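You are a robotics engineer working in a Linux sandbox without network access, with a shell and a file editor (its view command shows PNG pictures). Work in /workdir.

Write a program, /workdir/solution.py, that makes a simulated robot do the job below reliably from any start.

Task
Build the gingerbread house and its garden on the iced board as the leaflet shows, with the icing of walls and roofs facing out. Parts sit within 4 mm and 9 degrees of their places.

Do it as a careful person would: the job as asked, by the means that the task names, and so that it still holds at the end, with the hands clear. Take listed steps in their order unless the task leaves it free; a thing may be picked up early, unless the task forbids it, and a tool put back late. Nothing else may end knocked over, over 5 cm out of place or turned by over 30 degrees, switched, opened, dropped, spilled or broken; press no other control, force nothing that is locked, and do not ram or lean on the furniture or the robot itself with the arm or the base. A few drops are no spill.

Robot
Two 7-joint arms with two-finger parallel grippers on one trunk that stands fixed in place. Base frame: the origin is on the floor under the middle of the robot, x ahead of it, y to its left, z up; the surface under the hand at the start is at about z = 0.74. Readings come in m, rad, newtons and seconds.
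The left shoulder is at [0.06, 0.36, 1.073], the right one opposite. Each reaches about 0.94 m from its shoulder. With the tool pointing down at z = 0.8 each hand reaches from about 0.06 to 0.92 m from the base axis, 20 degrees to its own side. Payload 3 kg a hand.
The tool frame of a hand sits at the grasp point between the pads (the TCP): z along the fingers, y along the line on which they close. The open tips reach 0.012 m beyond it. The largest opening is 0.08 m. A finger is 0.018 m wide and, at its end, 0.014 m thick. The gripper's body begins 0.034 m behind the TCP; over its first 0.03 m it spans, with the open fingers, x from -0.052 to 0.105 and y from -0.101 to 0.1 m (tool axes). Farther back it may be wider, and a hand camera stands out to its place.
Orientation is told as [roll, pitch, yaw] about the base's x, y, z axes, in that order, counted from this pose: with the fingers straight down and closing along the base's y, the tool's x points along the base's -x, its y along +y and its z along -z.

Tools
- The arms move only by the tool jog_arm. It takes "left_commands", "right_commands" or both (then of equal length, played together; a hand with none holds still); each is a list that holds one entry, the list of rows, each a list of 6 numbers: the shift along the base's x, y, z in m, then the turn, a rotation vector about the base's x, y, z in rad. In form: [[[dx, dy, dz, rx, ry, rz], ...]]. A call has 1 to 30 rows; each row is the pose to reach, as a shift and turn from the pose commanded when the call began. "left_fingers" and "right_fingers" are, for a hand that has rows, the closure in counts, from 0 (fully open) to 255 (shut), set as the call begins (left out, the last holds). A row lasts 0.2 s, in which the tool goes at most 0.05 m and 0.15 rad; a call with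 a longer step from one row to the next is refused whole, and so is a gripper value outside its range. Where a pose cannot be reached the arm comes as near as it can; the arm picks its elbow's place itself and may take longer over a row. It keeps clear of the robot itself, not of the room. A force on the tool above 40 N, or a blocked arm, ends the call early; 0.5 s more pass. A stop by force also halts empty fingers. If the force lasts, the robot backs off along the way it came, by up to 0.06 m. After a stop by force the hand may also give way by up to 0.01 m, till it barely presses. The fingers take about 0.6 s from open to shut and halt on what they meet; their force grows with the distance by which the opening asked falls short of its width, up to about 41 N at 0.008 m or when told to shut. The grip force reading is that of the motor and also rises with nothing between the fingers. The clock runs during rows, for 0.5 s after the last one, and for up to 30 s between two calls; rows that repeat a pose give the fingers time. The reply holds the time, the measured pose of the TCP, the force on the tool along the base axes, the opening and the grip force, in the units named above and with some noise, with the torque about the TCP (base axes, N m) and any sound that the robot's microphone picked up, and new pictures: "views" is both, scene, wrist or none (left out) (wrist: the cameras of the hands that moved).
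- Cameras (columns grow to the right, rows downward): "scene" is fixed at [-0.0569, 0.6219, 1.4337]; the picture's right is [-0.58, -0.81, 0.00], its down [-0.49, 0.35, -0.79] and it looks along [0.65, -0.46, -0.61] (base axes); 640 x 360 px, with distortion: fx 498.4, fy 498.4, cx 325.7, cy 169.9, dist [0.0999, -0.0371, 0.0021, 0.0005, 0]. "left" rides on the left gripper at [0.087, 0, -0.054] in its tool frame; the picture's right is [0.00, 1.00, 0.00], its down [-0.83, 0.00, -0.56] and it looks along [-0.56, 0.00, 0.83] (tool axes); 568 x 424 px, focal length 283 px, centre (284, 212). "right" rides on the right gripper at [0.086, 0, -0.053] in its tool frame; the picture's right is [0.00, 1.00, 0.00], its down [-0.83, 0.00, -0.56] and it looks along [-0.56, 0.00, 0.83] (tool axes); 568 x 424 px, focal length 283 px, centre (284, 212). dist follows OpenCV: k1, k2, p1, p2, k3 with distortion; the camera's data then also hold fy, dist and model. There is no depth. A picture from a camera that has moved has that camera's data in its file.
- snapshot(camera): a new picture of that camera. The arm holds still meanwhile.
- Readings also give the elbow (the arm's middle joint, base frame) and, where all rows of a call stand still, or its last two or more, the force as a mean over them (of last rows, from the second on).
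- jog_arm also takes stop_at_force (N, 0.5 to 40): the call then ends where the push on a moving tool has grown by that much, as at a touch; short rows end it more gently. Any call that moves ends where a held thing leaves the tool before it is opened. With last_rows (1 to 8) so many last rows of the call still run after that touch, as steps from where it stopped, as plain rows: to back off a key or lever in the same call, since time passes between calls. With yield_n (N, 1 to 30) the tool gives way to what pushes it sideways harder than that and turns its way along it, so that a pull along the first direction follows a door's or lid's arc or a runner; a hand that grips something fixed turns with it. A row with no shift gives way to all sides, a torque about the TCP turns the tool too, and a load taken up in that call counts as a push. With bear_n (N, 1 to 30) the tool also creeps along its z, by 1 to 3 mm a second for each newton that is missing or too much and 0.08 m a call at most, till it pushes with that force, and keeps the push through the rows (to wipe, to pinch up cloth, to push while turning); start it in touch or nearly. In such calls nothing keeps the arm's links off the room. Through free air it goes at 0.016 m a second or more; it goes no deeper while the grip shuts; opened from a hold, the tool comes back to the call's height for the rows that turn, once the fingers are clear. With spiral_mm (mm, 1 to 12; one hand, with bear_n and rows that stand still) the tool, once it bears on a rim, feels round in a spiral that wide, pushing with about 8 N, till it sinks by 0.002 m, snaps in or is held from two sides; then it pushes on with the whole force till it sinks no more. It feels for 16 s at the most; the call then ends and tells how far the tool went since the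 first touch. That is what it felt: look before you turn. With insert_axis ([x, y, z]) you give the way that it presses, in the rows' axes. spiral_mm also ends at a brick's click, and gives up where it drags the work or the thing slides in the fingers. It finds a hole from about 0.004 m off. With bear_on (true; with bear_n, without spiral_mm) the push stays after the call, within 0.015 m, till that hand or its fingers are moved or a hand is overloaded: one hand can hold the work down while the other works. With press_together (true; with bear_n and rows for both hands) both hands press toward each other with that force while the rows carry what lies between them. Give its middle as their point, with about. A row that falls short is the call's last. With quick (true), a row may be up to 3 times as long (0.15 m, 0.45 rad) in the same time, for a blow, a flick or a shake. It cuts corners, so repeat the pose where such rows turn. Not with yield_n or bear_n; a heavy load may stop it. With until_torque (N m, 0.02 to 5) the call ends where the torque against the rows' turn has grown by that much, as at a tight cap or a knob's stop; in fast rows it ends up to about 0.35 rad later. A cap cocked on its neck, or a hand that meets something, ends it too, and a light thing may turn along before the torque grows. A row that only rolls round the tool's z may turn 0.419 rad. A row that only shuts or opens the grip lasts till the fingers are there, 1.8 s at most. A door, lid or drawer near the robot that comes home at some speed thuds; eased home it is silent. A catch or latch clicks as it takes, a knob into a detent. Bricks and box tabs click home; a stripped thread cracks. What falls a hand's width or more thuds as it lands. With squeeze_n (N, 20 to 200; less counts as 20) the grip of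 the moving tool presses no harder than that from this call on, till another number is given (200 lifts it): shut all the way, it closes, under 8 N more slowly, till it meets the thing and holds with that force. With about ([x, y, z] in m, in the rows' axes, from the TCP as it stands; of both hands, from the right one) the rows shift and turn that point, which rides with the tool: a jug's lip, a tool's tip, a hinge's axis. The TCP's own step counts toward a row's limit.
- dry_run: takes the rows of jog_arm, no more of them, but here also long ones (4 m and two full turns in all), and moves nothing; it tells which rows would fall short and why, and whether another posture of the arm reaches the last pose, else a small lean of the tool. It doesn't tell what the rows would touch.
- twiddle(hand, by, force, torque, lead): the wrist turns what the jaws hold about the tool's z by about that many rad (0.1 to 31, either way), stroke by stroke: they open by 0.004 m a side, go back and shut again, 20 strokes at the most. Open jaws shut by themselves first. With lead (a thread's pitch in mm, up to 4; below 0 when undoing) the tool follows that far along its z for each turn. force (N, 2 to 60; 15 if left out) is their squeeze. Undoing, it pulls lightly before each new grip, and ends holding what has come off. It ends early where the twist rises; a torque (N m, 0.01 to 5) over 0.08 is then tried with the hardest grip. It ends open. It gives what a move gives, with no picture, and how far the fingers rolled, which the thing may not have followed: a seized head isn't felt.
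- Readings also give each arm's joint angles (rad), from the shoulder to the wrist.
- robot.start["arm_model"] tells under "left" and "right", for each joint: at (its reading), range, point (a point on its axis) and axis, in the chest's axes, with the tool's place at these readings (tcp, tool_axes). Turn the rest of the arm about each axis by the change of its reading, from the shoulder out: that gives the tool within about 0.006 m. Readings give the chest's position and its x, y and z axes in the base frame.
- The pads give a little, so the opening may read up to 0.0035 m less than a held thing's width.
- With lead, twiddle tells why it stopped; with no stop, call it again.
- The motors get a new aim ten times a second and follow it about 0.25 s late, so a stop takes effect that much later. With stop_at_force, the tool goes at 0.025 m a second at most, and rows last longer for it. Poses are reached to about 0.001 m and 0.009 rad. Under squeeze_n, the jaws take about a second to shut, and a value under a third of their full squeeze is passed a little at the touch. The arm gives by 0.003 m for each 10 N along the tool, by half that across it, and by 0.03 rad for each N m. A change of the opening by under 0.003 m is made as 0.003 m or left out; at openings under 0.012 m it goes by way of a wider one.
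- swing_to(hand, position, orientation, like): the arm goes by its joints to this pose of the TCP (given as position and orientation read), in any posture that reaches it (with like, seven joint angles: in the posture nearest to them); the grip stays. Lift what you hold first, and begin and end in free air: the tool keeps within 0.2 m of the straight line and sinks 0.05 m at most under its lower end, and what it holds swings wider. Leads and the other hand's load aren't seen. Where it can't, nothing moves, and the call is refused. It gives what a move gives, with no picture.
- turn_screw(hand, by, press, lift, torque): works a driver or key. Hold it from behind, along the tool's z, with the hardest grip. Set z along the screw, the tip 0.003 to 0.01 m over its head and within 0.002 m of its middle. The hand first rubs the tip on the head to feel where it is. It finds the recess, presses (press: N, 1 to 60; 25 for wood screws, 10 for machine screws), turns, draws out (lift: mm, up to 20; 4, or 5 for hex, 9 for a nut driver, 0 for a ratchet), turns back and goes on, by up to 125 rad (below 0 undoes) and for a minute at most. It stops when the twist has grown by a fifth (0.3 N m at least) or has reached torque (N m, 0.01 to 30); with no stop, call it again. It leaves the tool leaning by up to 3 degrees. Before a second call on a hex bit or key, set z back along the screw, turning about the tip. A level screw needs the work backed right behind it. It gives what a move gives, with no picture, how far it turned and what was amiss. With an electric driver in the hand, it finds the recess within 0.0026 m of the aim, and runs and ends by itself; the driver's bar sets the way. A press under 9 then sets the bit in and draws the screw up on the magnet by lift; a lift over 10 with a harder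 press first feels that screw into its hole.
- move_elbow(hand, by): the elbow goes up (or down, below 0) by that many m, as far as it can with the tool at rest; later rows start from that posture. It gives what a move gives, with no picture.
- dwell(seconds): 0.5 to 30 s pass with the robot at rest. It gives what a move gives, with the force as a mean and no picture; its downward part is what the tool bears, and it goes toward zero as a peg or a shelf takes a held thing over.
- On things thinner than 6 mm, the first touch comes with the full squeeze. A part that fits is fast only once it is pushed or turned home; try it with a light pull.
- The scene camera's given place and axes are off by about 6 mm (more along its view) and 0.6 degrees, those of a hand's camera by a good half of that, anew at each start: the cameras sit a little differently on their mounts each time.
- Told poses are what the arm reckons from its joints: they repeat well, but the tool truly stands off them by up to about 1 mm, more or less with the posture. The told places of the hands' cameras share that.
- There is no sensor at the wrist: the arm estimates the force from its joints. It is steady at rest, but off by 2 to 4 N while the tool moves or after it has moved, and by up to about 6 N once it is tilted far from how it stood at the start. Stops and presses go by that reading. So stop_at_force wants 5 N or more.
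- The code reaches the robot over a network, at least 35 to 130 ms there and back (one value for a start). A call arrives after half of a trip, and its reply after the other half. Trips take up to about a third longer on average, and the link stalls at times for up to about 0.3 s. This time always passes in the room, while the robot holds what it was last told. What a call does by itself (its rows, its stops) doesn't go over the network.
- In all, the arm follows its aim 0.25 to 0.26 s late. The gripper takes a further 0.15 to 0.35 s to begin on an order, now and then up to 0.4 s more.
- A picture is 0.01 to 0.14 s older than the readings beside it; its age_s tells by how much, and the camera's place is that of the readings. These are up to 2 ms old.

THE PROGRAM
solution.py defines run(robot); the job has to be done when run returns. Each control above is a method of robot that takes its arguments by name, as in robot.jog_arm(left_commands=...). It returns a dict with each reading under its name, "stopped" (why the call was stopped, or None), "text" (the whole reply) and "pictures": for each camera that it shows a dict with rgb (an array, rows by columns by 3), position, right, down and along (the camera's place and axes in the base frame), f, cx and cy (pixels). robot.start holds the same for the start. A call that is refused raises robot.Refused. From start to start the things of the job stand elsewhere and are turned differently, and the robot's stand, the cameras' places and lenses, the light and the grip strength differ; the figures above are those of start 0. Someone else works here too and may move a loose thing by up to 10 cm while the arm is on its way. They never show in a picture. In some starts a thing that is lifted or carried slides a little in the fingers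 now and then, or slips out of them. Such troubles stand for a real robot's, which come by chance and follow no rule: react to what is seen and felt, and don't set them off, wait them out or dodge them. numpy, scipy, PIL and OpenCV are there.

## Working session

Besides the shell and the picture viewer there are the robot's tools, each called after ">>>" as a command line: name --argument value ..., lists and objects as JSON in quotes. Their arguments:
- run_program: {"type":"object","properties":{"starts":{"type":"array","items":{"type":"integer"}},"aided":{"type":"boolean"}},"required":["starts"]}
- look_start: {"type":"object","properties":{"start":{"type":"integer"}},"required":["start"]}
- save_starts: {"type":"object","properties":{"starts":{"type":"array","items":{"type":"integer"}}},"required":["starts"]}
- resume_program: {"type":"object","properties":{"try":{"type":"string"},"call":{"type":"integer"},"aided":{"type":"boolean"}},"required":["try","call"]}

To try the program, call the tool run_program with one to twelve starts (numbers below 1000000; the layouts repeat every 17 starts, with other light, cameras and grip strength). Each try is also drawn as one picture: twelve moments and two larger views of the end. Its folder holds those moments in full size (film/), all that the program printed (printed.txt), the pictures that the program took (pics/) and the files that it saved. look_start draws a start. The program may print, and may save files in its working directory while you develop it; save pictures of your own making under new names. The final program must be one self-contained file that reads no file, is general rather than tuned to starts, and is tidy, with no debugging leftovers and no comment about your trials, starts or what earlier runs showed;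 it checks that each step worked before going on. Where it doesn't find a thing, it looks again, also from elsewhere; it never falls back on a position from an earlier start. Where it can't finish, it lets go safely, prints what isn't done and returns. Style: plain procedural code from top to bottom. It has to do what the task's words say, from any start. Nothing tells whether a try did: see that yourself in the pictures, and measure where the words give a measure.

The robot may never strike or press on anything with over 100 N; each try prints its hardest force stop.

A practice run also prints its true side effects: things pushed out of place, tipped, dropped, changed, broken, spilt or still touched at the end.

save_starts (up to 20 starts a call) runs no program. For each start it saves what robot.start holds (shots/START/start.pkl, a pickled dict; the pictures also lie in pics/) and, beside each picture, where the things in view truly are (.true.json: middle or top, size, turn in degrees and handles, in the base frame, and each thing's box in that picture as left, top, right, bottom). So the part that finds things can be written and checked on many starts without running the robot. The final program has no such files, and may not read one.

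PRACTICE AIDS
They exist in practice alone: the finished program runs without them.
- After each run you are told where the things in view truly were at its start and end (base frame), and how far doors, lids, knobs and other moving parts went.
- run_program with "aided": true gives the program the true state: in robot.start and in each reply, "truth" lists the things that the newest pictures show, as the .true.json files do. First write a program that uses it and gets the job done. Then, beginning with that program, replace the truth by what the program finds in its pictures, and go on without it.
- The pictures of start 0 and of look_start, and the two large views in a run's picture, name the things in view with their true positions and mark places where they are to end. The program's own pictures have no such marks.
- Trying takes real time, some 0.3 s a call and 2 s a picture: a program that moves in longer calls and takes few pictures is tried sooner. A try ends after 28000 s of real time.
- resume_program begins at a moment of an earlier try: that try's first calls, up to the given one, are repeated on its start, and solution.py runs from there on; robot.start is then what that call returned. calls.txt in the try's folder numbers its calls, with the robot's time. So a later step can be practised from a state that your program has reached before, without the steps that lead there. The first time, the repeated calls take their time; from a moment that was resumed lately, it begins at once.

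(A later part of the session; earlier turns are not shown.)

```bash
cd /workdir && cat src/j_work.py src/z_main.py
```

```text
# ---------------------------------------------------------------------------------------------------
# Taking, passing and placing a part
# ---------------------------------------------------------------------------------------------------

ABOVE_MOUTH = 3 * MM              # where a part stops for a last look before it goes in
ABOVE_SEAT = 0.6 * MM             # where it is let go: a part that is pressed down springs over
STIFFNESS = 13.5 / MM             # newtons by which a part is squeezed thinner, unless it is held by its faces
FEEL = np.array([(0, 0), (0, 1), (0, -1), (1, 0), (-1, 0), (0, 0), (1, 1), (-1, -1), (1, -1), (-1, 1),
                 (0, 2), (0, -2), (2, 0), (-2, 0)]) * 0.9 * MM


def watch(job, hold, shape, also=None):
    """Aims the free hand's camera at the hold's stop, from another side than the camera of the hand that works there."""
    hand, stop = OTHER[hold.hand], hold.stop
    tool = stop.pose @ hold.grip
    keep_off = [gather(job.table, room_taken(job, each, shape)) for each in (hold, also) if each]
    target = carry(stop.pose, shape["middle"]) + stop.up * stop.rise / 2
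    cameras = cameras_around(target, np.array([0.19, 0.24, 0.3, 0.38]))
    own = unit(target - (tool @ job.lens[hold.hand])[:3, 3])
    cost = 1.5 * (cameras.along @ own) ** 2 + 1.5 * np.abs(np.log(cameras.distance / 0.19)) + 0.1 * np.abs(cameras.roll)
    cost += np.abs(cameras.dip - 35 * DEG) + shape["plate"] * (1 - np.abs(cameras.along @ stop.pose[:3, 1]))
    points = carry(shifted(stop.pose, stop.up * (stop.rise + ABOVE_MOUTH)), shape["skin"][::7])
    points = np.vstack([points, points - stop.up * stop.rise])
    blockers = [(thing["shape"]["faces"], thing["pose"]) for thing in parts_near(job, target, 0.2)]
    blockers.append(([face for box in hand_boxes(hold.width) for face in box_faces(box)], shifted(tool, stop.up * stop.rise)))
    job.watching = aim_camera(job, hand, cameras, cost, points, blockers, keep_off) and (hand, job.aim[hand], stop.pose)
    if not (job.watching or park(job, hand)):
        raise Blocked(f"the {hand} hand cannot make way")


def is_watching(job, hold):
    return (job.watching and job.watching[0] == OTHER[hold.hand] and gap_between(job.watching[2], hold.stop.pose)[0] < 0.01
            and gap_between(job.watching[1], job.aim[job.watching[0]])[0] < 0.01)


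def fit_held(job, hand, views):
    """Fits the part that the hand holds. It may have slid and turned between the pads."""
    part, shape = job.held[hand], job.held[hand]["shape"]
    if job.width[hand] > 7 * MM:
        squeezed = min(job.reading[hand + "_grasp_force"], SQUEEZE) / STIFFNESS
        shape = squashed(shape, inverse(job.in_hand[hand]), 1 - squeezed / job.width[hand])
    tool = shifted(tool_pose(job, hand), job.sag[hand])
    play = 1 if job.width[hand] < 7 * MM else 3
    spread = np.array([4 * MM, play * 0.3 * MM, 4 * MM, play * 0.005, 0.07, play * 0.005])
    fit = tracked_fit(job, shape, tool @ job.in_hand[hand], [in_scene(job, view, [part]) for view in views], spread, tool, 20)
    if is_doubtful(fit):
        raise Trouble(f"the {part['kind']} is not seen well in the {hand} hand")
    part["pose"], job.in_hand[hand] = fit.pose, inverse(tool) @ fit.pose


def both_views(job, hand):
    return [on_board(job, take_view(job, each)) for each in (hand, OTHER[hand])]


def measure_held(job, hand):
    """Sees with both cameras where the held part is against the board."""
    views = both_views(job, hand)
    job.sag[hand] = views[0]["sag"]
    fit_held(job, hand, views)


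def grip_gently(job, hand, width):
    """Closes the fingers to a little under a soft part's width, or under what is left of it. Gives whether they hold it."""
    for under in (2 * MM, 4 * MM):
        if set_opening(job, hand, width - under) > width - under + 0.7 * MM and job.reading[hand + "_grasp_force"] > 2:
            return job.reading[hand + "_opening"] < width + 2.5 * MM
        set_opening(job, hand, width + 4 * MM)
    return False


def close_on(job, part, hold, tool):
    """Comes in along the fingers, with care, and shuts them on the part."""
    hand = hold.hand
    stopped = follow(job, hand, [tool @ shift(z=-35 * MM), tool @ shift(z=-15 * MM)], 5 * MM, stop_at_force=TOUCH)
    stopped = stopped or follow(job, hand, [tool], 2 * MM, stop_at_force=TOUCH)
    if stopped and gap_between(job.aim[hand], tool)[0] < 4 * MM:
        stopped = follow(job, hand, [job.aim[hand] @ shift(z=-0.7 * MM)], 2 * MM)
    if not stopped:
        low, high = (0, FULL_OPENING) if hasattr(hold, "rough") else hold.width + np.array([-7.5, 2.5]) * MM
        low = max(low, 2.5 * MM)
        if grip_gently(job, hand, hold.width) if "soft" in part["shape"] else low < set_opening(job, hand, 0) < high:
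            short = (inverse(tool_pose(job, hand)) @ tool)[:3, 3] * (1, 0, 1)
            job.held[hand], job.width[hand], job.sag[hand] = part, hold.width, np.zeros(3)
            job.in_hand[hand] = shifted(inverse(hold.grip), short)
            return
        stopped = f"the fingers shut to {job.reading[hand + '_opening'] / MM:.0f} mm"
        set_opening(job, hand, hold.width + SPARE)
    follow(job, hand, [tool @ shift(z=-STAND_OFF)], 10 * MM)
    raise Trouble(f"the {hand} hand did not get hold of the {part['kind']}: {stopped}")


def approach(job, hold, pose):
    """Takes the hand to where it waits before it grips the part at this pose, with the fingers just wide enough."""
    spare = hold.stop.spare if hasattr(hold, "stop") else SPARE
    travel(job, hold.hand, pose @ hold.grip @ shift(z=-STAND_OFF), min(hold.width + spare, FULL_OPENING))


def seen_change(job, part, hand):
    """How the resting part truly lies against its known pose, as the hand sees it from close by.

    If the view speaks against that pose, it is trouble. But not for a second time, when a look all round has found
    the part there again."""
    shape, views = part["shape"], [in_scene(job, take_view(job, hand), [part])]
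    spread = np.array([2 * MM, 2 * MM, 0.5 * MM, 0.015, 0.015, 0.03])
    fit = tracked_fit(job, shape, part["pose"], views, spread, shift(*middle_of(part)), 6)
    if is_doubtful(fit) or misfit(shape, fit.pose, part["pose"])[0] > 5 * MM:
        if np.linalg.norm(part.get("doubted", 0) - middle_of(part)) < 2 * MM:
            return np.eye(4)
        part["doubted"] = middle_of(part)
        raise Trouble(f"the {part['kind']} is not seen where it was")
    change = fit.pose @ inverse(part["pose"])
    return shift(*carry(change, middle_of(part)) - middle_of(part)) if is_round(shape) else change


def take(job, part, hold):
    """Looks at the resting part, grips it and lifts it."""
    hand, stop = hold.hand, hold.stop
    change = seen_change(job, part, hand)
    part["pose"] = change @ part["pose"]
    close_on(job, part, hold, change @ stop.pose @ hold.grip)
    stopped = follow(job, hand, [shifted(job.aim[hand], stop.lift)], 5 * MM, stop_at_force=2 * TOUCH)
    if stopped:
        let_go(job, hand)
        raise Trouble(f"the {part['kind']} is stuck: {stopped}")


def let_go(job, hand, spare=RELEASE):
    """Opens the fingers a little, and draws them back."""
    job.held[hand] = None
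    set_opening(job, hand, job.width[hand] + spare)
    follow(job, hand, [job.aim[hand] @ shift(z=-STAND_OFF)], 8 * MM)


def set_down(job, hand):
    """Lowers the held part onto a free spot of the table, however it hangs in the fingers, and lets go."""
    if not job.held[OTHER[hand]]:
        park(job, OTHER[hand])
    any(try_travel(job, hand, shifted(tool, HOVER * UP)) for tool in laying_poses(job, hand))
    part, tips = job.held[hand], carry(job.aim[hand], box_corners(hand_boxes(job.width[hand] + SPARE)))
    height = min(lowest_corner(part["shape"], part["pose"][None])[0], tips[:, 2].min() - 1 * MM) - job.table
    follow(job, hand, [shifted(job.aim[hand], (1 * MM - height) * UP)], 2 * MM, stop_at_force=TOUCH)
    let_go(job, hand, SPARE)


def hand_over(job, part, giver, taker, meeting):
    """Passes the part from the giving hand to the taker's hold."""
    park(job, taker.hand)
    travel(job, giver, meeting @ inverse(job.in_hand[giver]))
    approach(job, taker, meeting)
    job.sag[giver] = np.zeros(3)
    fit_held(job, giver, [take_view(job, hand) for hand in (giver, taker.hand)])
    if not hands_fit_together(SimpleNamespace(grip=inverse(job.in_hand[giver]), width=job.width[giver]), taker):
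        raise Trouble(f"the {part['kind']} has slid in the {giver} hand")
    close_on(job, part, taker, part["pose"] @ taker.grip)
    let_go(job, giver, SPARE)
    park(job, giver)


def bring_to(job, hand, pose):
    """The tool's pose that brings the held part to this pose. The hand first turns, if that is worth it."""
    part = job.held[hand]
    pose = nearest_twin(part["shape"], part["pose"], pose)
    if gap_between(pose, part["pose"])[1] * part["shape"]["radius"] > 0.4 * MM:
        turned = frame(pose[:3, :3], part["pose"][:3, 3] + 1 * MM * UP) @ inverse(job.in_hand[hand])
        follow(job, hand, [turned], 5 * MM)
    return frame(job.aim[hand][:3, :3], tool_pose(job, hand)[:3, 3] + pose[:3, 3] - part["pose"][:3, 3])


def put(job, part, hold):
    """Carries the part to the hold's stop, sets it in by sight and touch, and lets go."""
    hand, stop, shape = hold.hand, hold.stop, part["shape"]
    travel(job, hand, shifted(stop.pose, stop.lift) @ inverse(job.in_hand[hand]))
    if not is_watching(job, hold):
        watch(job, hold, shape)
    measure_held(job, hand)
    around, drop = surroundings(job, [part]), stop.up * (stop.rise + ABOVE_MOUTH)
    for feel in FEEL @ turn(z=-heading_of(stop.pose))[:2, :3]:
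        if stop_clearance(around, stop.pose @ inverse(job.in_hand[hand]), hold.width, stop) < -1 * MM:
            raise Trouble(f"the {part['kind']} has slid too far in the {hand} hand")
        mouth = shifted(stop.pose, drop + feel)
        for _ in range(3):
            follow(job, hand, [bring_to(job, hand, mouth)], 4 * MM, stop_at_force=TOUCH)
            measure_held(job, hand)
            if corner_gap(shape, part["pose"], mouth) < 2 * MM:
                break
        above = bring_to(job, hand, mouth)
        if follow(job, hand, [above, shifted(above, ABOVE_SEAT * stop.up - drop)], 2 * MM, stop_at_force=TOUCH):
            follow(job, hand, [shifted(job.aim[hand], ABOVE_SEAT * UP)], 2 * MM)
        measure_held(job, hand)
        if corner_gap(shape, part["pose"], stop.pose) < 3.5 * MM:
            let_go(job, hand)
            part["pose"] = stop.rest @ inverse(stop.pose) @ part["pose"]
            return
        follow(job, hand, [shifted(above, 2 * MM * stop.up)], 5 * MM, stop_at_force=2 * TOUCH)
    job.doubts.append(stop.pose[:3, 3])
    raise Trouble(f"the {part['kind']} does not go in")


def corner_gap(shape, pose, goal):
    """The farthest that any corner of the part is from where it should be."""
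    corners = [carry(each, shape["corners"]) for each in (pose, nearest_twin(shape, pose, goal))]
    return np.linalg.norm(corners[0] - corners[1], axis=1).max()


def check_placed(job, part, hand):
    """Sees how the part that was just let go has come to rest, and whether its neighbours have stayed."""
    views = both_views(job, hand)
    fit = tracked_fit(job, part["shape"], part["pose"], [in_scene(job, view, [part]) for view in views],
                      np.repeat([2 * MM, 0.04], 3), shift(*middle_of(part)), 8)
    if is_doubtful(fit):
        raise Trouble(f"the {part['kind']} has not stayed where it was let go")
    part["pose"] = settled(job, part["shape"], fit.pose)
    glance_over(job, views)


def move_part(job, part, plan):
    """Makes one leg of the part's way. Holds and viewpoints that led to trouble are noted as setbacks."""
    hand = plan.first.hand
    try:
        if not job.held[hand]:
            for each in HANDS:
                if is_twisted(job, each):
                    park(job, each)
            approach(job, plan.first, plan.first.stop.pose)
            if plan.last:
                watch(job, plan.last, part["shape"], plan.first)
            elif not park(job, OTHER[hand]):
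                raise Blocked(f"the {OTHER[hand]} hand cannot make way")
            take(job, part, plan.first)
        if plan.last:
            put(job, part, plan.last)
            check_placed(job, part, hand)
        elif hasattr(plan.first, "rough"):
            set_down(job, hand)
        else:
            hand_over(job, part, hand, plan.taker, plan.meeting)
    except Trouble:
        job.setbacks[hand] += [hold.stop.pose @ hold.grip for hold in (plan.first, plan.last) if hasattr(hold, "stop")]
        job.setbacks[OTHER[hand]].append(job.aim[OTHER[hand]])
        job.watching = None
        raise


def push(job, part, plan):
    """Slides the part along the table with a finger."""
    hand = plan.hand
    park(job, OTHER[hand])
    travel(job, hand, plan.start @ shift(z=-STAND_OFF), plan.opening)
    follow(job, hand, [plan.start, shifted(plan.start, plan.stroke)], 3 * MM, stop_at_force=TOUCH)
    follow(job, hand, [shifted(job.aim[hand], -0.1 * plan.stroke) @ shift(z=-STAND_OFF)], 8 * MM)
    part["pose"] = shifted(part["pose"], plan.stroke)
# ---------------------------------------------------------------------------------------------------
# The job
# ---------------------------------------------------------------------------------------------------

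LEGS = 16                         # how many moves are spent on one step at the most


class Stuck(Trouble):
    """No move toward a step was found."""


def new_job(robot):
    """All that the program knows, at the start."""
    def each_hand(make):
        return {hand: make(hand) for hand in HANDS}

    start = robot.start
    job = SimpleNamespace(robot=robot, reading=start, random=np.random.default_rng(1), table=0.74,
                          board=None, leaflet=None, fixtures=[], overview=[], doubts=[], watching=None,
                          parts=[dict(kind=step["kind"], shape=SHAPES[step["kind"]], pose=None) for step in STEPS],
                          held=dict.fromkeys(HANDS), in_hand={}, width={}, sag={},
                          setbacks=each_hand(lambda hand: []), arms=each_hand(lambda hand: read_arm(start, hand)),
                          mount=dict.fromkeys(HANDS, np.eye(4)), offset=dict.fromkeys(HANDS, np.zeros(3)),
                          bias=dict.fromkeys(HANDS, np.zeros(3)), balance=dict.fromkeys(HANDS, (1, 1, 1)))
    job.aim = each_hand(lambda hand: tool_pose(job, hand))
    job.lens = each_hand(lambda hand: inverse(job.aim[hand]) @ make_view(start["pictures"][hand])["told"])
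    return job


def goal_on_supports(job, step):
    """The step's goal, shifted toward where the parts that it rests on truly stand."""
    goal = job.board["pose"] @ step["pose"]
    mouth = goal[:3, 3] + step["rise"] * UP / 2
    offsets = [np.zeros(3)]
    for support in [each for each in STEPS if each["name"] in step["rests_on"]]:
        part = part_in_place(job, support)
        meant = nearest_twin(part["shape"], part["pose"], job.board["pose"] @ support["pose"])
        offsets += [carry(part["pose"] @ inverse(meant), mouth) - mouth] * 2
    return shifted(goal, np.mean(offsets, 0) * (1, 1, 0))


def done_steps(job):
    """The parts that are in place on all that they need, by the names of their steps."""
    done = {}
    for step in STEPS:
        part = part_in_place(job, step)
        if part and step["needs"] <= set(done):
            done[step["name"]] = part
    return done


def ready_steps(job):
    """The steps that are not done, but could be."""
    done = set(done_steps(job))
    return [step for step in STEPS if step["name"] not in done and step["needs"] <= done]


def is_stray(job, part):
    """Whether a spare part lies on the board, but not next to a place that is ready for it."""
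    return floor_height(job, middle_of(part)) > job.table and not any(
        misfit(part["shape"], part["pose"], job.board["pose"] @ step["pose"])[0] < 8 * MM
        for step in ready_steps(job) if step["kind"] == part["kind"])


def spare_parts(job):
    return [part for part in resting_parts(job) if not among(part, done_steps(job).values())]


def next_move(job, step):
    """The part to move for this step, and its stops. What lies astray on the board is cleared off first."""
    goal, spare = goal_on_supports(job, step), spare_parts(job)
    held = [part for part in job.held.values() if part]
    strays = sorted((part for part in spare if is_stray(job, part)), key=lambda part: -middle_of(part)[2])
    fitting = sorted((part for part in spare if part["kind"] == step["kind"]),
                     key=lambda part: np.linalg.norm(middle_of(part) - goal[:3, 3]))
    if not held + strays + fitting:
        raise Stuck(f"no {step['kind']} was found")
    part = (held + strays + fitting)[0]
    if part["kind"] == step["kind"] and all(stray is part for stray in strays):
        return part, goal_stops(part["shape"], goal, step["rise"])
    return part, waiting_stops(job, part, surroundings(job, [part]))


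def look_after(job, part, lost):
    """Looks over the place where the part was last, once the hands are empty."""
    place = np.r_[middle_of(part)[:2], floor_height(job, middle_of(part)) + 0.02]
    if lost:
        part["pose"] = None
    find_parts(job, [place])


def make_room(job, part, stops):
    """Where no way leads to the stops: sets a neighbour aside, or brings the part out to a better place."""
    other, plan = clearing_plan(job, part, stops, spare_parts(job))
    if plan:
        return carry_out(job, other, plan)
    if all_holds(job, grips_of(part["shape"]), stops, surroundings(job, [part])):
        plan = find_plan(job, part, other_stops(job, part))
        if plan:
            return carry_out(job, part, plan)
        plan = rough_plan(job, part)
        if plan:
            return carry_out(job, part, plan) and look_after(job, part, True)
        plan = pushing_plan(job, part)
        if plan:
            push(job, part, plan)
            return look_after(job, part, True)
    look_after(job, part, False)
    raise Stuck(f"no way was found to move the {part['kind']}")


def carry_out(job, part, plan):
    """Moves the part by the plan, and gives whether that went well. If something may have moved, it looks again."""
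    try:
        move_part(job, part, plan)
    except Trouble as trouble:
        print(trouble)
        if not (isinstance(trouble, Blocked) or any(job.held.values())):
            look_after(job, part, isinstance(trouble, Dropped))
        return False
    return True


def work_on(job, step):
    """One move toward the step."""
    holding = any(job.held.values())
    if missing_parts(job) and not holding:
        find_parts(job, [job.board["pose"][:3, 3]])
    part, stops = next_move(job, step)
    plan = find_plan(job, part, stops) or holding and find_plan(job, part, other_stops(job, part))
    if plan:
        carry_out(job, part, plan)
    elif holding:
        empty_hands(job)
        look_after(job, part, True)
    else:
        make_room(job, part, stops)


def empty_hands(job):
    for hand in HANDS:
        if job.held[hand]:
            set_down(job, hand)


def clear_hands(job):
    for hand in HANDS + HANDS[:1]:
        park(job, hand)


def build(job):
    """Works through the leaflet's steps in their order, and goes back to any that has come undone."""
    legs = dict.fromkeys([step["name"] for step in STEPS], 0)
    looked_over = False
    while True:
        steps = [step for step in ready_steps(job) if legs[step["name"]] < LEGS]
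        try:
            if job.doubts:
                find_parts(job, [job.doubts.pop(0)])
            elif steps:
                legs[steps[0]["name"]] += 1
                looked_over = False
                work_on(job, steps[0])
            elif looked_over:
                return
            else:
                looked_over = True
                looks = (-80, 35), (-25, 35), (10, 70)
                glance_over(job, look_around(job, job.board["pose"][:3, 3] + 0.03 * UP, looks, 0.26), 0.4)
        except Trouble as trouble:
            print(trouble)
            if isinstance(trouble, Stuck):
                legs[steps[0]["name"]] += 4


def run(robot):
    job = new_job(robot)
    for stages in ((survey, build), (empty_hands,), (clear_hands,)):
        try:
            for stage in stages:
                stage(job)
        except Trouble as trouble:
            print(trouble)
    undone = [step["name"] for step in STEPS if not (job.board and step["name"] in done_steps(job))]
    print("Not done: " + ", ".join(undone) if undone else "The house and its garden are built.")
```

```bash
cd /workdir && mkdir -p bak/src7 && cp src/*.py bak/src7/ && cat src/d_arm.py && sed -n 1,110p src/e_board.py
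```

```text
# ---------------------------------------------------------------------------------------------------
# The arms: their shape, their reach and their moves
# ---------------------------------------------------------------------------------------------------

FULL_OPENING = 80 * MM
SQUEEZE = 20                      # newtons; gingerbread cracks in a harder grip
TOUCH = 7                         # newtons at which a careful move stops
FINGERS_DOWN = np.diag([-1.0, 1.0, -1.0])
PALM = np.array([[(-23, -103, -50), (23, 103, -33)], [(-35, -106, -105), (35, 106, -50)],
                 [(-53, -23, -94), (-30, 23, -42)], [(66, -24, -64), (105, 24, -41)], [(66, -24, -90), (115, 24, -60)],
                 [(30, -12, -115), (90, 12, -66)], [(-50, -50, -250), (50, 50, -105)]]) * MM
FINGER = np.array([[(-9, 0, -10), (9, 14.5, 10.5)], [(-10.5, 0, -22), (10.5, 21, -10)],
                   [(-10.5, 0, -36), (10.5, 27, -22)]]) * MM
LINK_RADIUS = 68 * MM
HANDS_APART = 9 * MM              # what a travelling hand keeps from the other one
OUT_OF_REACH = "out of reach"
ROUTES = [(room * MM, back, rise, draw) for room, back in ((18, 0), (18, 0.06), (8, 0), (8, 0.04))
          for rise in (0, 0.02, 0.04, 0.06, 0.09, 0.12, 0.16, 0.2, 0.26) for draw in (0, 0.3)]
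PARKS = [(0.55, 0.2, 0.3), (0.45, 0.3, 0.34), (0.42, 0.04, 0.3), (0.3, 0.4, 0.38)]
BOX_CORNERS = np.indices((2, 2, 2)).reshape(3, -1).T


class Dropped(Trouble):
    """The held part has left the fingers."""


def hand_boxes(opening):
    finger = FINGER + (0, min(opening, FULL_OPENING) / 2, 0)
    return np.concatenate([finger, np.sort(finger * (1, -1, 1), axis=1), PALM])


def box_corners(boxes):
    return boxes[:, BOX_CORNERS, [0, 1, 2]].reshape(-1, 3)


def box_points(boxes, spacing):
    grids = [np.stack(np.meshgrid(*[np.linspace(a, b, int((b - a) / spacing) + 2) for a, b in box.T]), -1)
             for box in boxes]
    return np.vstack([grid[np.isclose(grid[..., None, :], box).any((-1, -2))] for grid, box in zip(grids, boxes)])


def tool_pose(job, hand):
    rotation = Rotation.from_euler("xyz", job.reading[hand + "_orientation"]).as_matrix()
    return frame(rotation @ FINGERS_DOWN, job.reading[hand + "_position"] + job.bias[hand])


def joint_angles(job, hand):
    return np.array(job.reading[hand + "_joint angles"])


def plain_posture(joints):
    """The same posture of the arm, with the shoulder turned back if it has swung over."""
    if abs(joints[2]) < np.pi / 2:
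        return joints
    return np.r_[joints[0] - np.pi * np.sign(joints[0]), -joints[1], joints[2] - np.pi * np.sign(joints[2]), joints[3:]]


def forward(arm, joints):
    """For rows of joint angles: the tool's poses, and a point on each joint's axis with that axis."""
    moved = np.tile(np.eye(4), (len(joints), 1, 1))
    points, axes = np.zeros((2, len(joints), 7, 3))
    for k, (point, axis) in enumerate(zip(arm["points"], arm["axes"])):
        points[:, k] = moved[:, :3, :3] @ point + moved[:, :3, 3]
        axes[:, k] = moved[:, :3, :3] @ axis
        angle = (joints[:, k] - arm["at"][k])[:, None, None]
        cross = np.cross(np.eye(3), axis)
        step = np.tile(np.eye(4), (len(joints), 1, 1))
        step[:, :3, :3] += np.sin(angle) * cross + (1 - np.cos(angle)) * (cross @ cross)
        step[:, :3, 3] = point - step[:, :3, :3] @ point
        moved = moved @ step
    return moved @ arm["tool"], points, axes


def read_arm(start, hand):
    model = start["arm_model"][hand]
    chest = frame(np.array(start["chest axes"]).T, start["chest position"])
    ranges = np.array(model["range"])
    limits = ranges + (0.1, -0.1)
    limits[3, 0], limits[5, 0] = 0.66, 0.2     # short of the stretched elbow and the stretched wrist
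    return dict(at=np.array(model["at"]), limits=limits, ranges=ranges, points=carry(chest, np.array(model["point"])),
                axes=unit(np.array(model["axis"]) @ chest[:3, :3].T),
                tool=chest @ frame(Rotation.from_matrix(np.array(model["tool_axes"]).T).as_matrix(), model["tcp"]))


def solve_joints(arm, poses, joints=None, bounds="limits"):
    """Joint angles for each of the poses, and a cost of that posture: infinite where there is none."""
    low, high = arm[bounds].T
    if not len(poses):
        return np.zeros((0, 7)), np.zeros(0)
    if joints is None:
        wrist = poses[:, :3, 3] - 0.2 * poses[:, :3, 2] - arm["points"][0]
        swing = -np.arctan2(wrist[:, 1], wrist[:, 0])
        upright = poses[:, :3, :3] @ FINGERS_DOWN
        roll = np.arctan2(upright[:, 1, 0] - upright[:, 0, 1], upright[:, 0, 0] + upright[:, 1, 1]) + swing
        middle = (low[6] + high[6]) / 2
        joints = np.tile([0, 0.4, 0, 1.8, 0, 1.0, 0], (len(poses), 1))
        joints[:, 0], joints[:, 6] = swing, (roll - middle + np.pi) % (2 * np.pi) - np.pi + middle
    joints = np.clip(joints, low, high)
    ease = np.array([1, 1, 0.25, 1, 1, 1, 1])
    solved, active = np.zeros(len(poses), bool), np.arange(len(poses))
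    for _ in range(30):
        tools, points, axes = forward(arm, joints[active])
        miss = np.c_[(poses[active, :3, 3] - tools[:, :3, 3]) * 3, rotation_vector(poses[active] @ inverse(tools))]
        done = np.linalg.norm(miss, axis=1) < 0.003
        solved[active[done]] = True
        effect = np.concatenate([np.cross(axes, tools[:, None, :3, 3] - points) * 3, axes], 2)[~done]
        active, miss = active[~done], miss[~done]
        if not len(active):
            break
        weighted = effect * ease[:, None]
        step = (weighted @ np.linalg.solve(np.swapaxes(effect, 1, 2) @ weighted + 0.002 * np.eye(6),
                                           miss[..., None]))[..., 0]
        step /= np.maximum(np.abs(step).max(1, keepdims=True) / 0.4, 1)
        joints[active] = np.clip(joints[active] + step, low, high)
    room = np.minimum(joints - low, high - joints)
    cost = np.sum(np.maximum(1 - room / 0.4, 0) ** 2, 1) + 0.15 * (joints[:, 2] ** 2 + joints[:, 4] ** 2)
    return joints, np.where(solved, cost, np.inf)


def link_balls(arm, joints):
    """For rows of joint angles, the middles of balls that cover the forearm and the wrist."""
    _, points, _ = forward(arm, joints)
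    forearm = [points[:, 3] + (points[:, 5] - points[:, 3]) * share for share in np.linspace(0, 1, 6)]
    return np.stack(forearm + [points[:, 6]], 1)


def surroundings(job, without=(), other_than=None):
    """What a hand has to keep clear of: points with a margin each, and the big flat things.

    Where the hand is named, that includes the other arm. While a part is missing, it includes all the room
    in which that part could stand."""
    things = [thing for thing in standing_things(job) if not among(thing, without)]
    groups = [(carry(thing["pose"], thing["shape"]["skin"]), thing.get("margin", 0)) for thing in things]
    if other_than:
        other = OTHER[other_than]
        groups += hand_points(tool_pose(job, other), job.reading[other + "_opening"], HANDS_APART)
        groups.append((link_balls(job.arms[other], joint_angles(job, other)[None])[0], LINK_RADIUS))
        if job.held[other]:
            groups.append((carry(job.held[other]["pose"], job.held[other]["shape"]["skin"]), 3 * MM))
    floor = job.table + UNSEEN_HEIGHT * bool(missing_parts(job))
    return gather(floor, groups, [thing for thing in things if thing["shape"]["radius"] > 0.15])


@cache
def hand_skin(millimetres):
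    """Points on the fingers and points on the palm, for an opening in whole millimetres."""
    boxes = hand_boxes(millimetres * MM)
    return box_points(boxes[:6], 7 * MM), box_points(boxes[6:], 18 * MM)


def hand_points(pose, opening, margin=2 * MM):
    fingers, palm = hand_skin(round(opening / MM))
    return [(carry(pose, fingers), margin), (carry(pose, palm), margin + 10 * MM)]


def gather(table, groups, slabs=()):
    groups = [(np.full((1, 3), -9.0), 0)] + groups
    return SimpleNamespace(points=np.vstack([points for points, _ in groups]), table=table, slabs=slabs,
                           margins=np.concatenate([np.full(len(points), margin) for points, margin in groups]))


def boxes_clearance(around, pose, boxes, horizon=25 * MM):
    """How far the boxes, given in the frame of the pose, stay from the surroundings, up to the horizon."""
    local = pose[:3, :3].T @ around.points.T - (pose[:3, 3] @ pose[:3, :3])[:, None]
    beyond = np.maximum(boxes[:, 0].min(0)[:, None] - local, local - boxes[:, 1].max(0)[:, None])
    near = np.flatnonzero(beyond.max(0) < horizon + around.margins)
    corners = carry(pose, box_corners(boxes))
    gaps = [horizon, corners[:, 2].min() - around.table]
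    gaps += [box_distance(slab["shape"]["box"][None], carry(inverse(slab["pose"]), corners)).min()
             - slab.get("margin", 0) for slab in around.slabs]
    if len(near):
        gaps.append((box_distance(boxes, local[:, near].T) - around.margins[near]).min())
    return min(gaps)


def links_clearance(around, balls):
    gaps = np.linalg.norm(around.points[::4, None] - balls[-3:], axis=2).min(1) - around.margins[::4]
    wide = around.margins >= LINK_RADIUS
    arms = np.linalg.norm(around.points[wide, None] - balls, axis=2).min(initial=1) - LINK_RADIUS
    return min(gaps.min(), arms, balls[:, 2].min() - around.table) - LINK_RADIUS


def setbacks_at(job, hand, tools, radius):
    """For each pose of the tool, how often things have gone wrong with the hand about there."""
    return sum((np.abs(tools - tool)[:, :3] < (0.35, 0.35, 0.35, radius)).all((1, 2)) for tool in job.setbacks[hand])


def rows_to(job, hand, poses):
    """The poses as rows of a call: shifts and turns from the pose that the hand was last sent to."""
    rows = np.c_[poses[:, :3, 3] - job.aim[hand][:3, 3], rotation_vector(poses @ inverse(job.aim[hand]))]
    for last, row in zip(rows, rows[1:]):
        long_way = row[3:] - 2 * np.pi * unit(row[3:])
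        if np.linalg.norm(long_way - last[3:]) < np.linalg.norm(row[3:] - last[3:]):
            row[3:] = long_way
    return rows


def blend(a, b, share):
    rotation = turn(*rotation_vector(b @ inverse(a)) * share) @ a
    return frame(rotation[:3, :3], a[:3, 3] + (b[:3, 3] - a[:3, 3]) * share)


def subdivide(start, poses, step, swing):
    """A path from the start through the poses, in steps no longer than step that turn no more than swing."""
    path = []
    for a, b in zip([start] + list(poses), poses):
        distance, angle = gap_between(a, b)
        count = int(max(distance / step, angle / swing)) + 1
        path += [blend(a, b, (k + 1) / count) for k in range(count)]


def jog(job, hand, poses, **options):
    """One call of jog_arm. Keeps track of where the hand was sent, and of what it holds."""
    options[hand + "_commands"] = [rows_to(job, hand, poses).tolist()]
    try:
        job.reading = job.robot.jog_arm(squeeze_n=SQUEEZE, **options)
    except job.robot.Refused as refusal:
        raise Blocked(f"a move of the {hand} hand was refused: {refusal}") from None
    now, stopped = tool_pose(job, hand), job.reading["stopped"]
    lag = np.r_[poses[-1][:3, 3] - now[:3, 3], rotation_vector(poses[-1] @ inverse(now))]
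    bounds = np.repeat([0.6 * MM, 0.006], 3)
    lag = np.zeros(6) if stopped else np.clip(lag, -bounds, bounds)
    job.aim[hand] = frame((turn(*lag[3:]) @ now)[:3, :3], now[:3, 3] + lag[:3])
    part = job.held[hand]
    if part:
        part["pose"] = shifted(now @ job.in_hand[hand], job.sag[hand])
        if "left the tool" in str(stopped) or job.reading[hand + "_opening"] < 2 * MM:
            job.held[hand] = None
            raise Dropped(f"the {part['kind']} slipped out of the {hand} hand")
    return stopped


def follow(job, hand, poses, step, **options):
    """Moves the hand through the poses. Gives why it was stopped, if it was."""
    path = subdivide(job.aim[hand], poses, step, 0.11)
    while len(path):
        turned = np.linalg.norm(rows_to(job, hand, path[:30])[:, 3:], axis=1)
        count = np.argmax(turned > 2.2) if turned.max() > 2.2 else 30
        stopped = jog(job, hand, path[:count], **options)
        if stopped:
            return stopped
        if gap_between(job.aim[hand], path[:count][-1])[0] > 4 * MM or gap_between(job.aim[hand], path[:count][-1])[1] > 0.03:
            return OUT_OF_REACH
        path = path[count:]
    return None


def set_opening(job, hand, opening):
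    """Opens the fingers that far, or shuts them on what lies between them, and waits till they are there."""
    counts = int(round(255 * (1 - np.clip(opening / FULL_OPENING, 0, 1))))
    jog(job, hand, job.aim[hand][None], **{hand + "_fingers": counts})
    for _ in range(4):
        before = job.reading[hand + "_opening"]
        if opening and abs(before - opening) < 1.5 * MM:
            break
        jog(job, hand, job.aim[hand][None])
        if abs(job.reading[hand + "_opening"] - before) < 0.4 * MM:
            break
    return job.reading[hand + "_opening"]


def robot_agrees(job, hand, path):
    """Asks the robot whether it can take the hand along the path."""
    picks = np.unique(np.linspace(len(path) - 1, 0, 30).round().astype(int))
    try:
        reply = job.robot.dry_run(**{hand + "_commands": [rows_to(job, hand, path)[picks].tolist()]})
    except job.robot.Refused:
        return False
    return "fall short" not in reply["text"]


def path_is_clear(job, hand, path, seeds, around, opening, room):
    """Whether the hand, its arm and its load keep that much room along the path. They may have less at its ends."""
    joints, cost = solve_joints(job.arms[hand], path, seeds, "ranges")
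    if not np.isfinite(cost[2:]).all():
        return False
    balls, boxes, part = link_balls(job.arms[hand], joints), hand_boxes(opening), job.held[hand]
    tests = [lambda k: boxes_clearance(around, path[k], boxes), lambda k: links_clearance(around, balls[k])]
    if part:
        tests.append(lambda k: boxes_clearance(around, path[k] @ job.in_hand[hand], part["shape"]["box"][None]))
    along = np.r_[0, np.cumsum(np.linalg.norm(np.diff(path[:, :3, 3], axis=0), axis=1))]
    growth = 300 * room ** 2
    for test in tests:
        needed = np.minimum(test(0) + growth * along, test(-1) + growth * (along[-1] - along))
        needed = np.minimum(needed - 1 * MM, room)
        if test(-1) < -1 * MM or any(test(k) < needed[k] for k in np.argsort(np.abs(along - along[-1] / 2))):
            return False
    return True


def find_route(job, hand, goal, around, opening):
    """Stretches that take the hand to the goal: straight if that is free, else back, up, across and down."""
    arm, start = job.arms[hand], job.aim[hand]
    target, cost = solve_joints(arm, goal[None])
    if not np.isfinite(cost[0]):
        return None
    now = plain_posture(joint_angles(job, hand))
    count = int(max(np.abs(target - now).max() / 0.1, gap_between(start, goal)[0] / 0.02)) + 2
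    shares = np.linspace(0, 1, count + 1)[1:]
    joints = now + (target - now) * shares[:, None]
    across = forward(arm, joints)[0]
    across[-1] = goal
    lowest, asked = min(start[2, 3], goal[2, 3]), 0
    for room, back, rise, draw in ROUTES:
        backs = [pose @ shift(z=-back) for pose in (start, goal)]
        ends = [shifted(pose, max(lowest + rise - pose[2, 3], 0) * (UP + draw * unit(arm["points"][0] - pose[:3, 3])))
                for pose in backs]
        across[:, :3, 3] = ends[0][:3, 3] + (ends[1][:3, 3] - ends[0][:3, 3]) * shares[:, None]
        across[:, :3, 3] += np.outer(np.sin(np.pi * shares), unit(arm["points"][0] - across[count // 2, :3, 3])) * draw / 5
        stretches = [subdivide(start, [backs[0], ends[0]], 15 * MM, 1), across, subdivide(ends[1], [backs[1], goal], 15 * MM, 1)]
        path = np.concatenate([start[None], *stretches])
        seeds = np.concatenate([np.tile(now, (len(stretches[0]) + 1, 1)), joints, np.tile(target, (len(stretches[2]), 1))])
        if asked < 8 and path_is_clear(job, hand, path, seeds, around, opening, room):
            asked += 1
            if robot_agrees(job, hand, path):
                thinned = across[np.unique(np.linspace(count - 1, 0, max(count // 2, 1)).round().astype(int))]
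                return [backs[:1], ends[:1], list(thinned), backs[1:], [goal]]
    return None


def try_travel(job, hand, goal, opening=None):
    """Takes the hand to the goal by a clear route, if there is one. Empty fingers narrow before, or widen after."""
    now = job.reading[hand + "_opening"]
    opening = now if opening is None else opening
    route = find_route(job, hand, goal, surroundings(job, other_than=hand), min(now, opening))
    if route is None:
        return False
    if opening < now - 1 * MM:
        set_opening(job, hand, opening)
    for stretch in route:
        if gap_between(job.aim[hand], stretch[-1])[0] > 1.5 * MM or gap_between(job.aim[hand], stretch[-1])[1] > 0.015:
            stopped = follow(job, hand, stretch, 30 * MM if job.held[hand] else 45 * MM)
            if stopped:
                raise (Blocked if stopped == OUT_OF_REACH else Trouble)(f"the {hand} hand was stopped on its way: {stopped}")
    if opening > now + 1 * MM:
        set_opening(job, hand, opening)
    return True


def park(job, hand):
    """Takes the hand to its own side, well above the table. A load stays over the table, and low."""
    shoulder = job.arms[hand]["points"][0]
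    goals = [frame(FINGERS_DOWN, (shoulder[0] + ahead, shoulder[1] + SIDE[hand] * out, job.table + height))
             for ahead, out, height in PARKS]
    if job.held[hand]:
        goals = [frame(rotation, carry(job.board["pose"], np.array([-0.05, SIDE[hand] * out, 0.2])))
                 for rotation in (job.aim[hand][:3, :3], FINGERS_DOWN) for out in (0.2, 0.3)]
    parked = any(gap_between(job.aim[hand], goal)[0] < 5 * MM or try_travel(job, hand, goal) for goal in goals)
    if parked and not job.held[hand] and is_twisted(job, hand):
        untwist(job, hand)
    return parked


def is_twisted(job, hand):
    return np.abs(joint_angles(job, hand)[[0, 2, 4]]).max() > 2


def untwist(job, hand):
    """Brings the parked arm back to its usual posture."""
    usual = solve_joints(job.arms[hand], job.aim[hand][None])[0][0]
    try:
        job.reading = job.robot.swing_to(hand=hand, position=list(job.reading[hand + "_position"]),
                                         orientation=list(job.reading[hand + "_orientation"]), like=usual.tolist())
    except job.robot.Refused:
        return
    job.aim[hand] = tool_pose(job, hand)


def travel(job, hand, goal, opening=None):
    """Takes the hand to the goal. The other hand makes way if it has to."""
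    if try_travel(job, hand, goal, opening):
        return
    if not job.held[OTHER[hand]] and park(job, OTHER[hand]) and try_travel(job, hand, goal, opening):
        return
    if not (park(job, hand) and try_travel(job, hand, goal, opening)):
        raise Blocked(f"the {hand} hand finds no way")
# ---------------------------------------------------------------------------------------------------
# Looking: where to hold a camera, where the board is, and how the cameras sit on the hands
# ---------------------------------------------------------------------------------------------------

def resting_parts(job):
    return [part for part in job.parts if part["pose"] is not None and not among(part, job.held.values())]


def standing_things(job):
    return job.fixtures + resting_parts(job)


def hand_faces(job, hand):
    boxes = hand_boxes(job.reading[hand + "_opening"]) + np.array([[-1], [1]]) * (1.5 * MM, 0, 1.5 * MM)
    return [face for box in boxes for face in box_faces(box)], tool_pose(job, hand)


def take_view(job, hand):
    """A new picture from the hand's camera, once the arm is at rest."""
    jog(job, hand, job.aim[hand][None], views="wrist")
    view = make_view(job.reading["pictures"][hand], job.balance[hand])
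    return dict(view, hand=hand, hands=[hand_faces(job, each) for each in HANDS],
                camera=shifted(view["told"], job.offset[hand]) @ job.mount[hand],
                told_tool=shifted(tool_pose(job, hand), -job.bias[hand]))


def in_scene(job, view, without=()):
    """The view with the hands and all known things drawn in, but for those left out."""
    things = standing_things(job) + [part for part in job.held.values() if part]
    return with_known(view, view["hands"] + [(thing["shape"]["faces"], thing["pose"]) for thing in things
                                             if not among(thing, without)])


def cameras_around(target, distances):
    """Camera poses that look at the target, with the heading, dip, roll and distance of each."""
    grid = np.meshgrid(np.arange(-180, 180, 15) * DEG, np.array([20, 30, 42, 55, 70, 85]) * DEG,
                       np.array([0, -40, 40, -90, 90, 180]) * DEG, distances)
    heading, dip, roll, distance = [values.ravel() for values in grid]
    cameras = np.tile(np.eye(4), (len(roll), 1, 1))
    cameras[:, :3, :3] = Rotation.from_euler("ZYZ", np.c_[heading, dip + 90 * DEG, roll + 90 * DEG]).as_matrix()
    cameras[:, :3, 3] = target - cameras[:, :3, 2] * distance[:, None]
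    return SimpleNamespace(poses=cameras, along=cameras[:, :3, 2], heading=heading, dip=dip, roll=roll, distance=distance)


def hidden_share(job, camera, points, things):
    view = dict(camera=camera, f=200.0, centre=np.array([80.0, 80.0]), size=np.array([160, 160]))
    return 1 - pixel_index(with_known(view, things), points)[1].mean()


def aim_camera(job, hand, cameras, cost, points=None, blockers=(), keep_off=()):
    """Takes the hand to the least costly of the camera poses that it can reach, and that shows the points."""
    tools = cameras.poses @ inverse(job.lens[hand] @ job.mount[hand])
    joints, strain = solve_joints(job.arms[hand], tools)
    effort = np.abs(joints - joint_angles(job, hand)).max(1)
    cost = cost + 0.5 * strain + 0.12 * effort + 0.6 * np.maximum(tools[:, 2, 2] + 0.75, 0)
    cost += 0.5 * setbacks_at(job, hand, tools, 0.1)
    around = surroundings(job, other_than=hand)
    boxes = np.concatenate([hand_boxes(0)[:6], hand_boxes(FULL_OPENING)])
    balls = link_balls(job.arms[hand], joints)
    choices = []
    for k in np.argsort(cost)[:np.isfinite(cost).sum()]:
        if len(choices) >= 40 or (len(choices) >= 4 and cost[k] > min(choices)[0]):
            break
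        if all(min(boxes_clearance(zone, tools[k], boxes), links_clearance(zone, balls[k])) > 20 * MM
               for zone in (around, *keep_off)):
            hidden = 0 if points is None else hidden_share(job, cameras.poses[k], points, blockers)
            choices.append((cost[k] + 3 * hidden, k))
    return any(try_travel(job, hand, tools[k], FULL_OPENING) for _, k in sorted(choices)[:8])


def look_at(job, hand, target, heading, dip, distance):
    """A view of the target from about that direction and distance, or None if the hand can get nowhere near."""
    cameras = cameras_around(target, distance * np.array([0.85, 1, 1.2, 1.45]))
    along = np.array([np.cos(heading) * np.cos(dip), np.sin(heading) * np.cos(dip), -np.sin(dip)])
    cost = 3 * np.linalg.norm(cameras.along - along, axis=1) + 2 * np.abs(np.log(cameras.distance / distance))
    return take_view(job, hand) if aim_camera(job, hand, cameras, cost) else None


def spot_board(views, height):
    """The board's rough pose, from the dark lines of its slots and rim, and how well they match (0 to 1)."""
    def dark_lines(gray):
        lines = cv2.morphologyEx(gray, cv2.MORPH_CLOSE, np.ones((7, 7), np.uint8)) - gray
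        return cv2.GaussianBlur(np.minimum(lines, 0.6), (0, 0), 1.5), cv2.GaussianBlur(gray, (0, 0), 1.5)

    cell = 2.5 * MM
    ground = np.stack(np.meshgrid(np.arange(0.15, 1.15, cell), np.arange(-0.7, 0.7, cell), height), -1)[:, :, 0]
    maps = []
    for view in views:
        gray = np.log(cv2.GaussianBlur(view["image"].min(2), (0, 0), 0.6) + 20)
        maps.append(dark_lines(sample(gray, project(view, ground))))
    patch = np.stack(np.meshgrid(np.arange(-60, 61) * cell, np.arange(-70, 71) * cell, 0), -1)[:, :, 0]
    best = (-1, None)
    for yaw in np.arange(-180, 180, 6) * DEG:
        local = carry(turn(z=-yaw), patch)
        icing = distance_from(BOARD, np.eye(4), local - (0, 0, 2 * MM)) < 0
        rim = (np.abs(local[..., :2]) < BOARD["box"][1, :2] + 2 * MM).all(-1)
        model = dark_lines(np.where(icing, 1.2, np.where(rim, 0, 0.7)).astype(np.float32))
        scores = [sum(cv2.matchTemplate(seen, part, cv2.TM_CCOEFF_NORMED) for seen, part in zip(both, model)) / 2
                  for both in maps]
        score = np.sum([cv2.dilate(np.clip(each, 0, 1), np.ones((5, 5), np.uint8)) ** 3 for each in scores], 0)
        row, column = np.unravel_index(cv2.GaussianBlur(score, (0, 0), 1.5).argmax(), score.shape)
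        if score[row, column] > best[0]:
            best = (score[row, column], shift(*ground[row + 70, column + 60]) @ turn(z=yaw))
    return best[1], min(best[0] ** (1 / 3), 1)


def white_balance(views, board):
    """Gains for red, green and blue that make the board's icing white."""
    icing = carry(board, BOARD["surface"][BOARD["surface"][:, 2] > -1e-6, :3])
    colours = []
```

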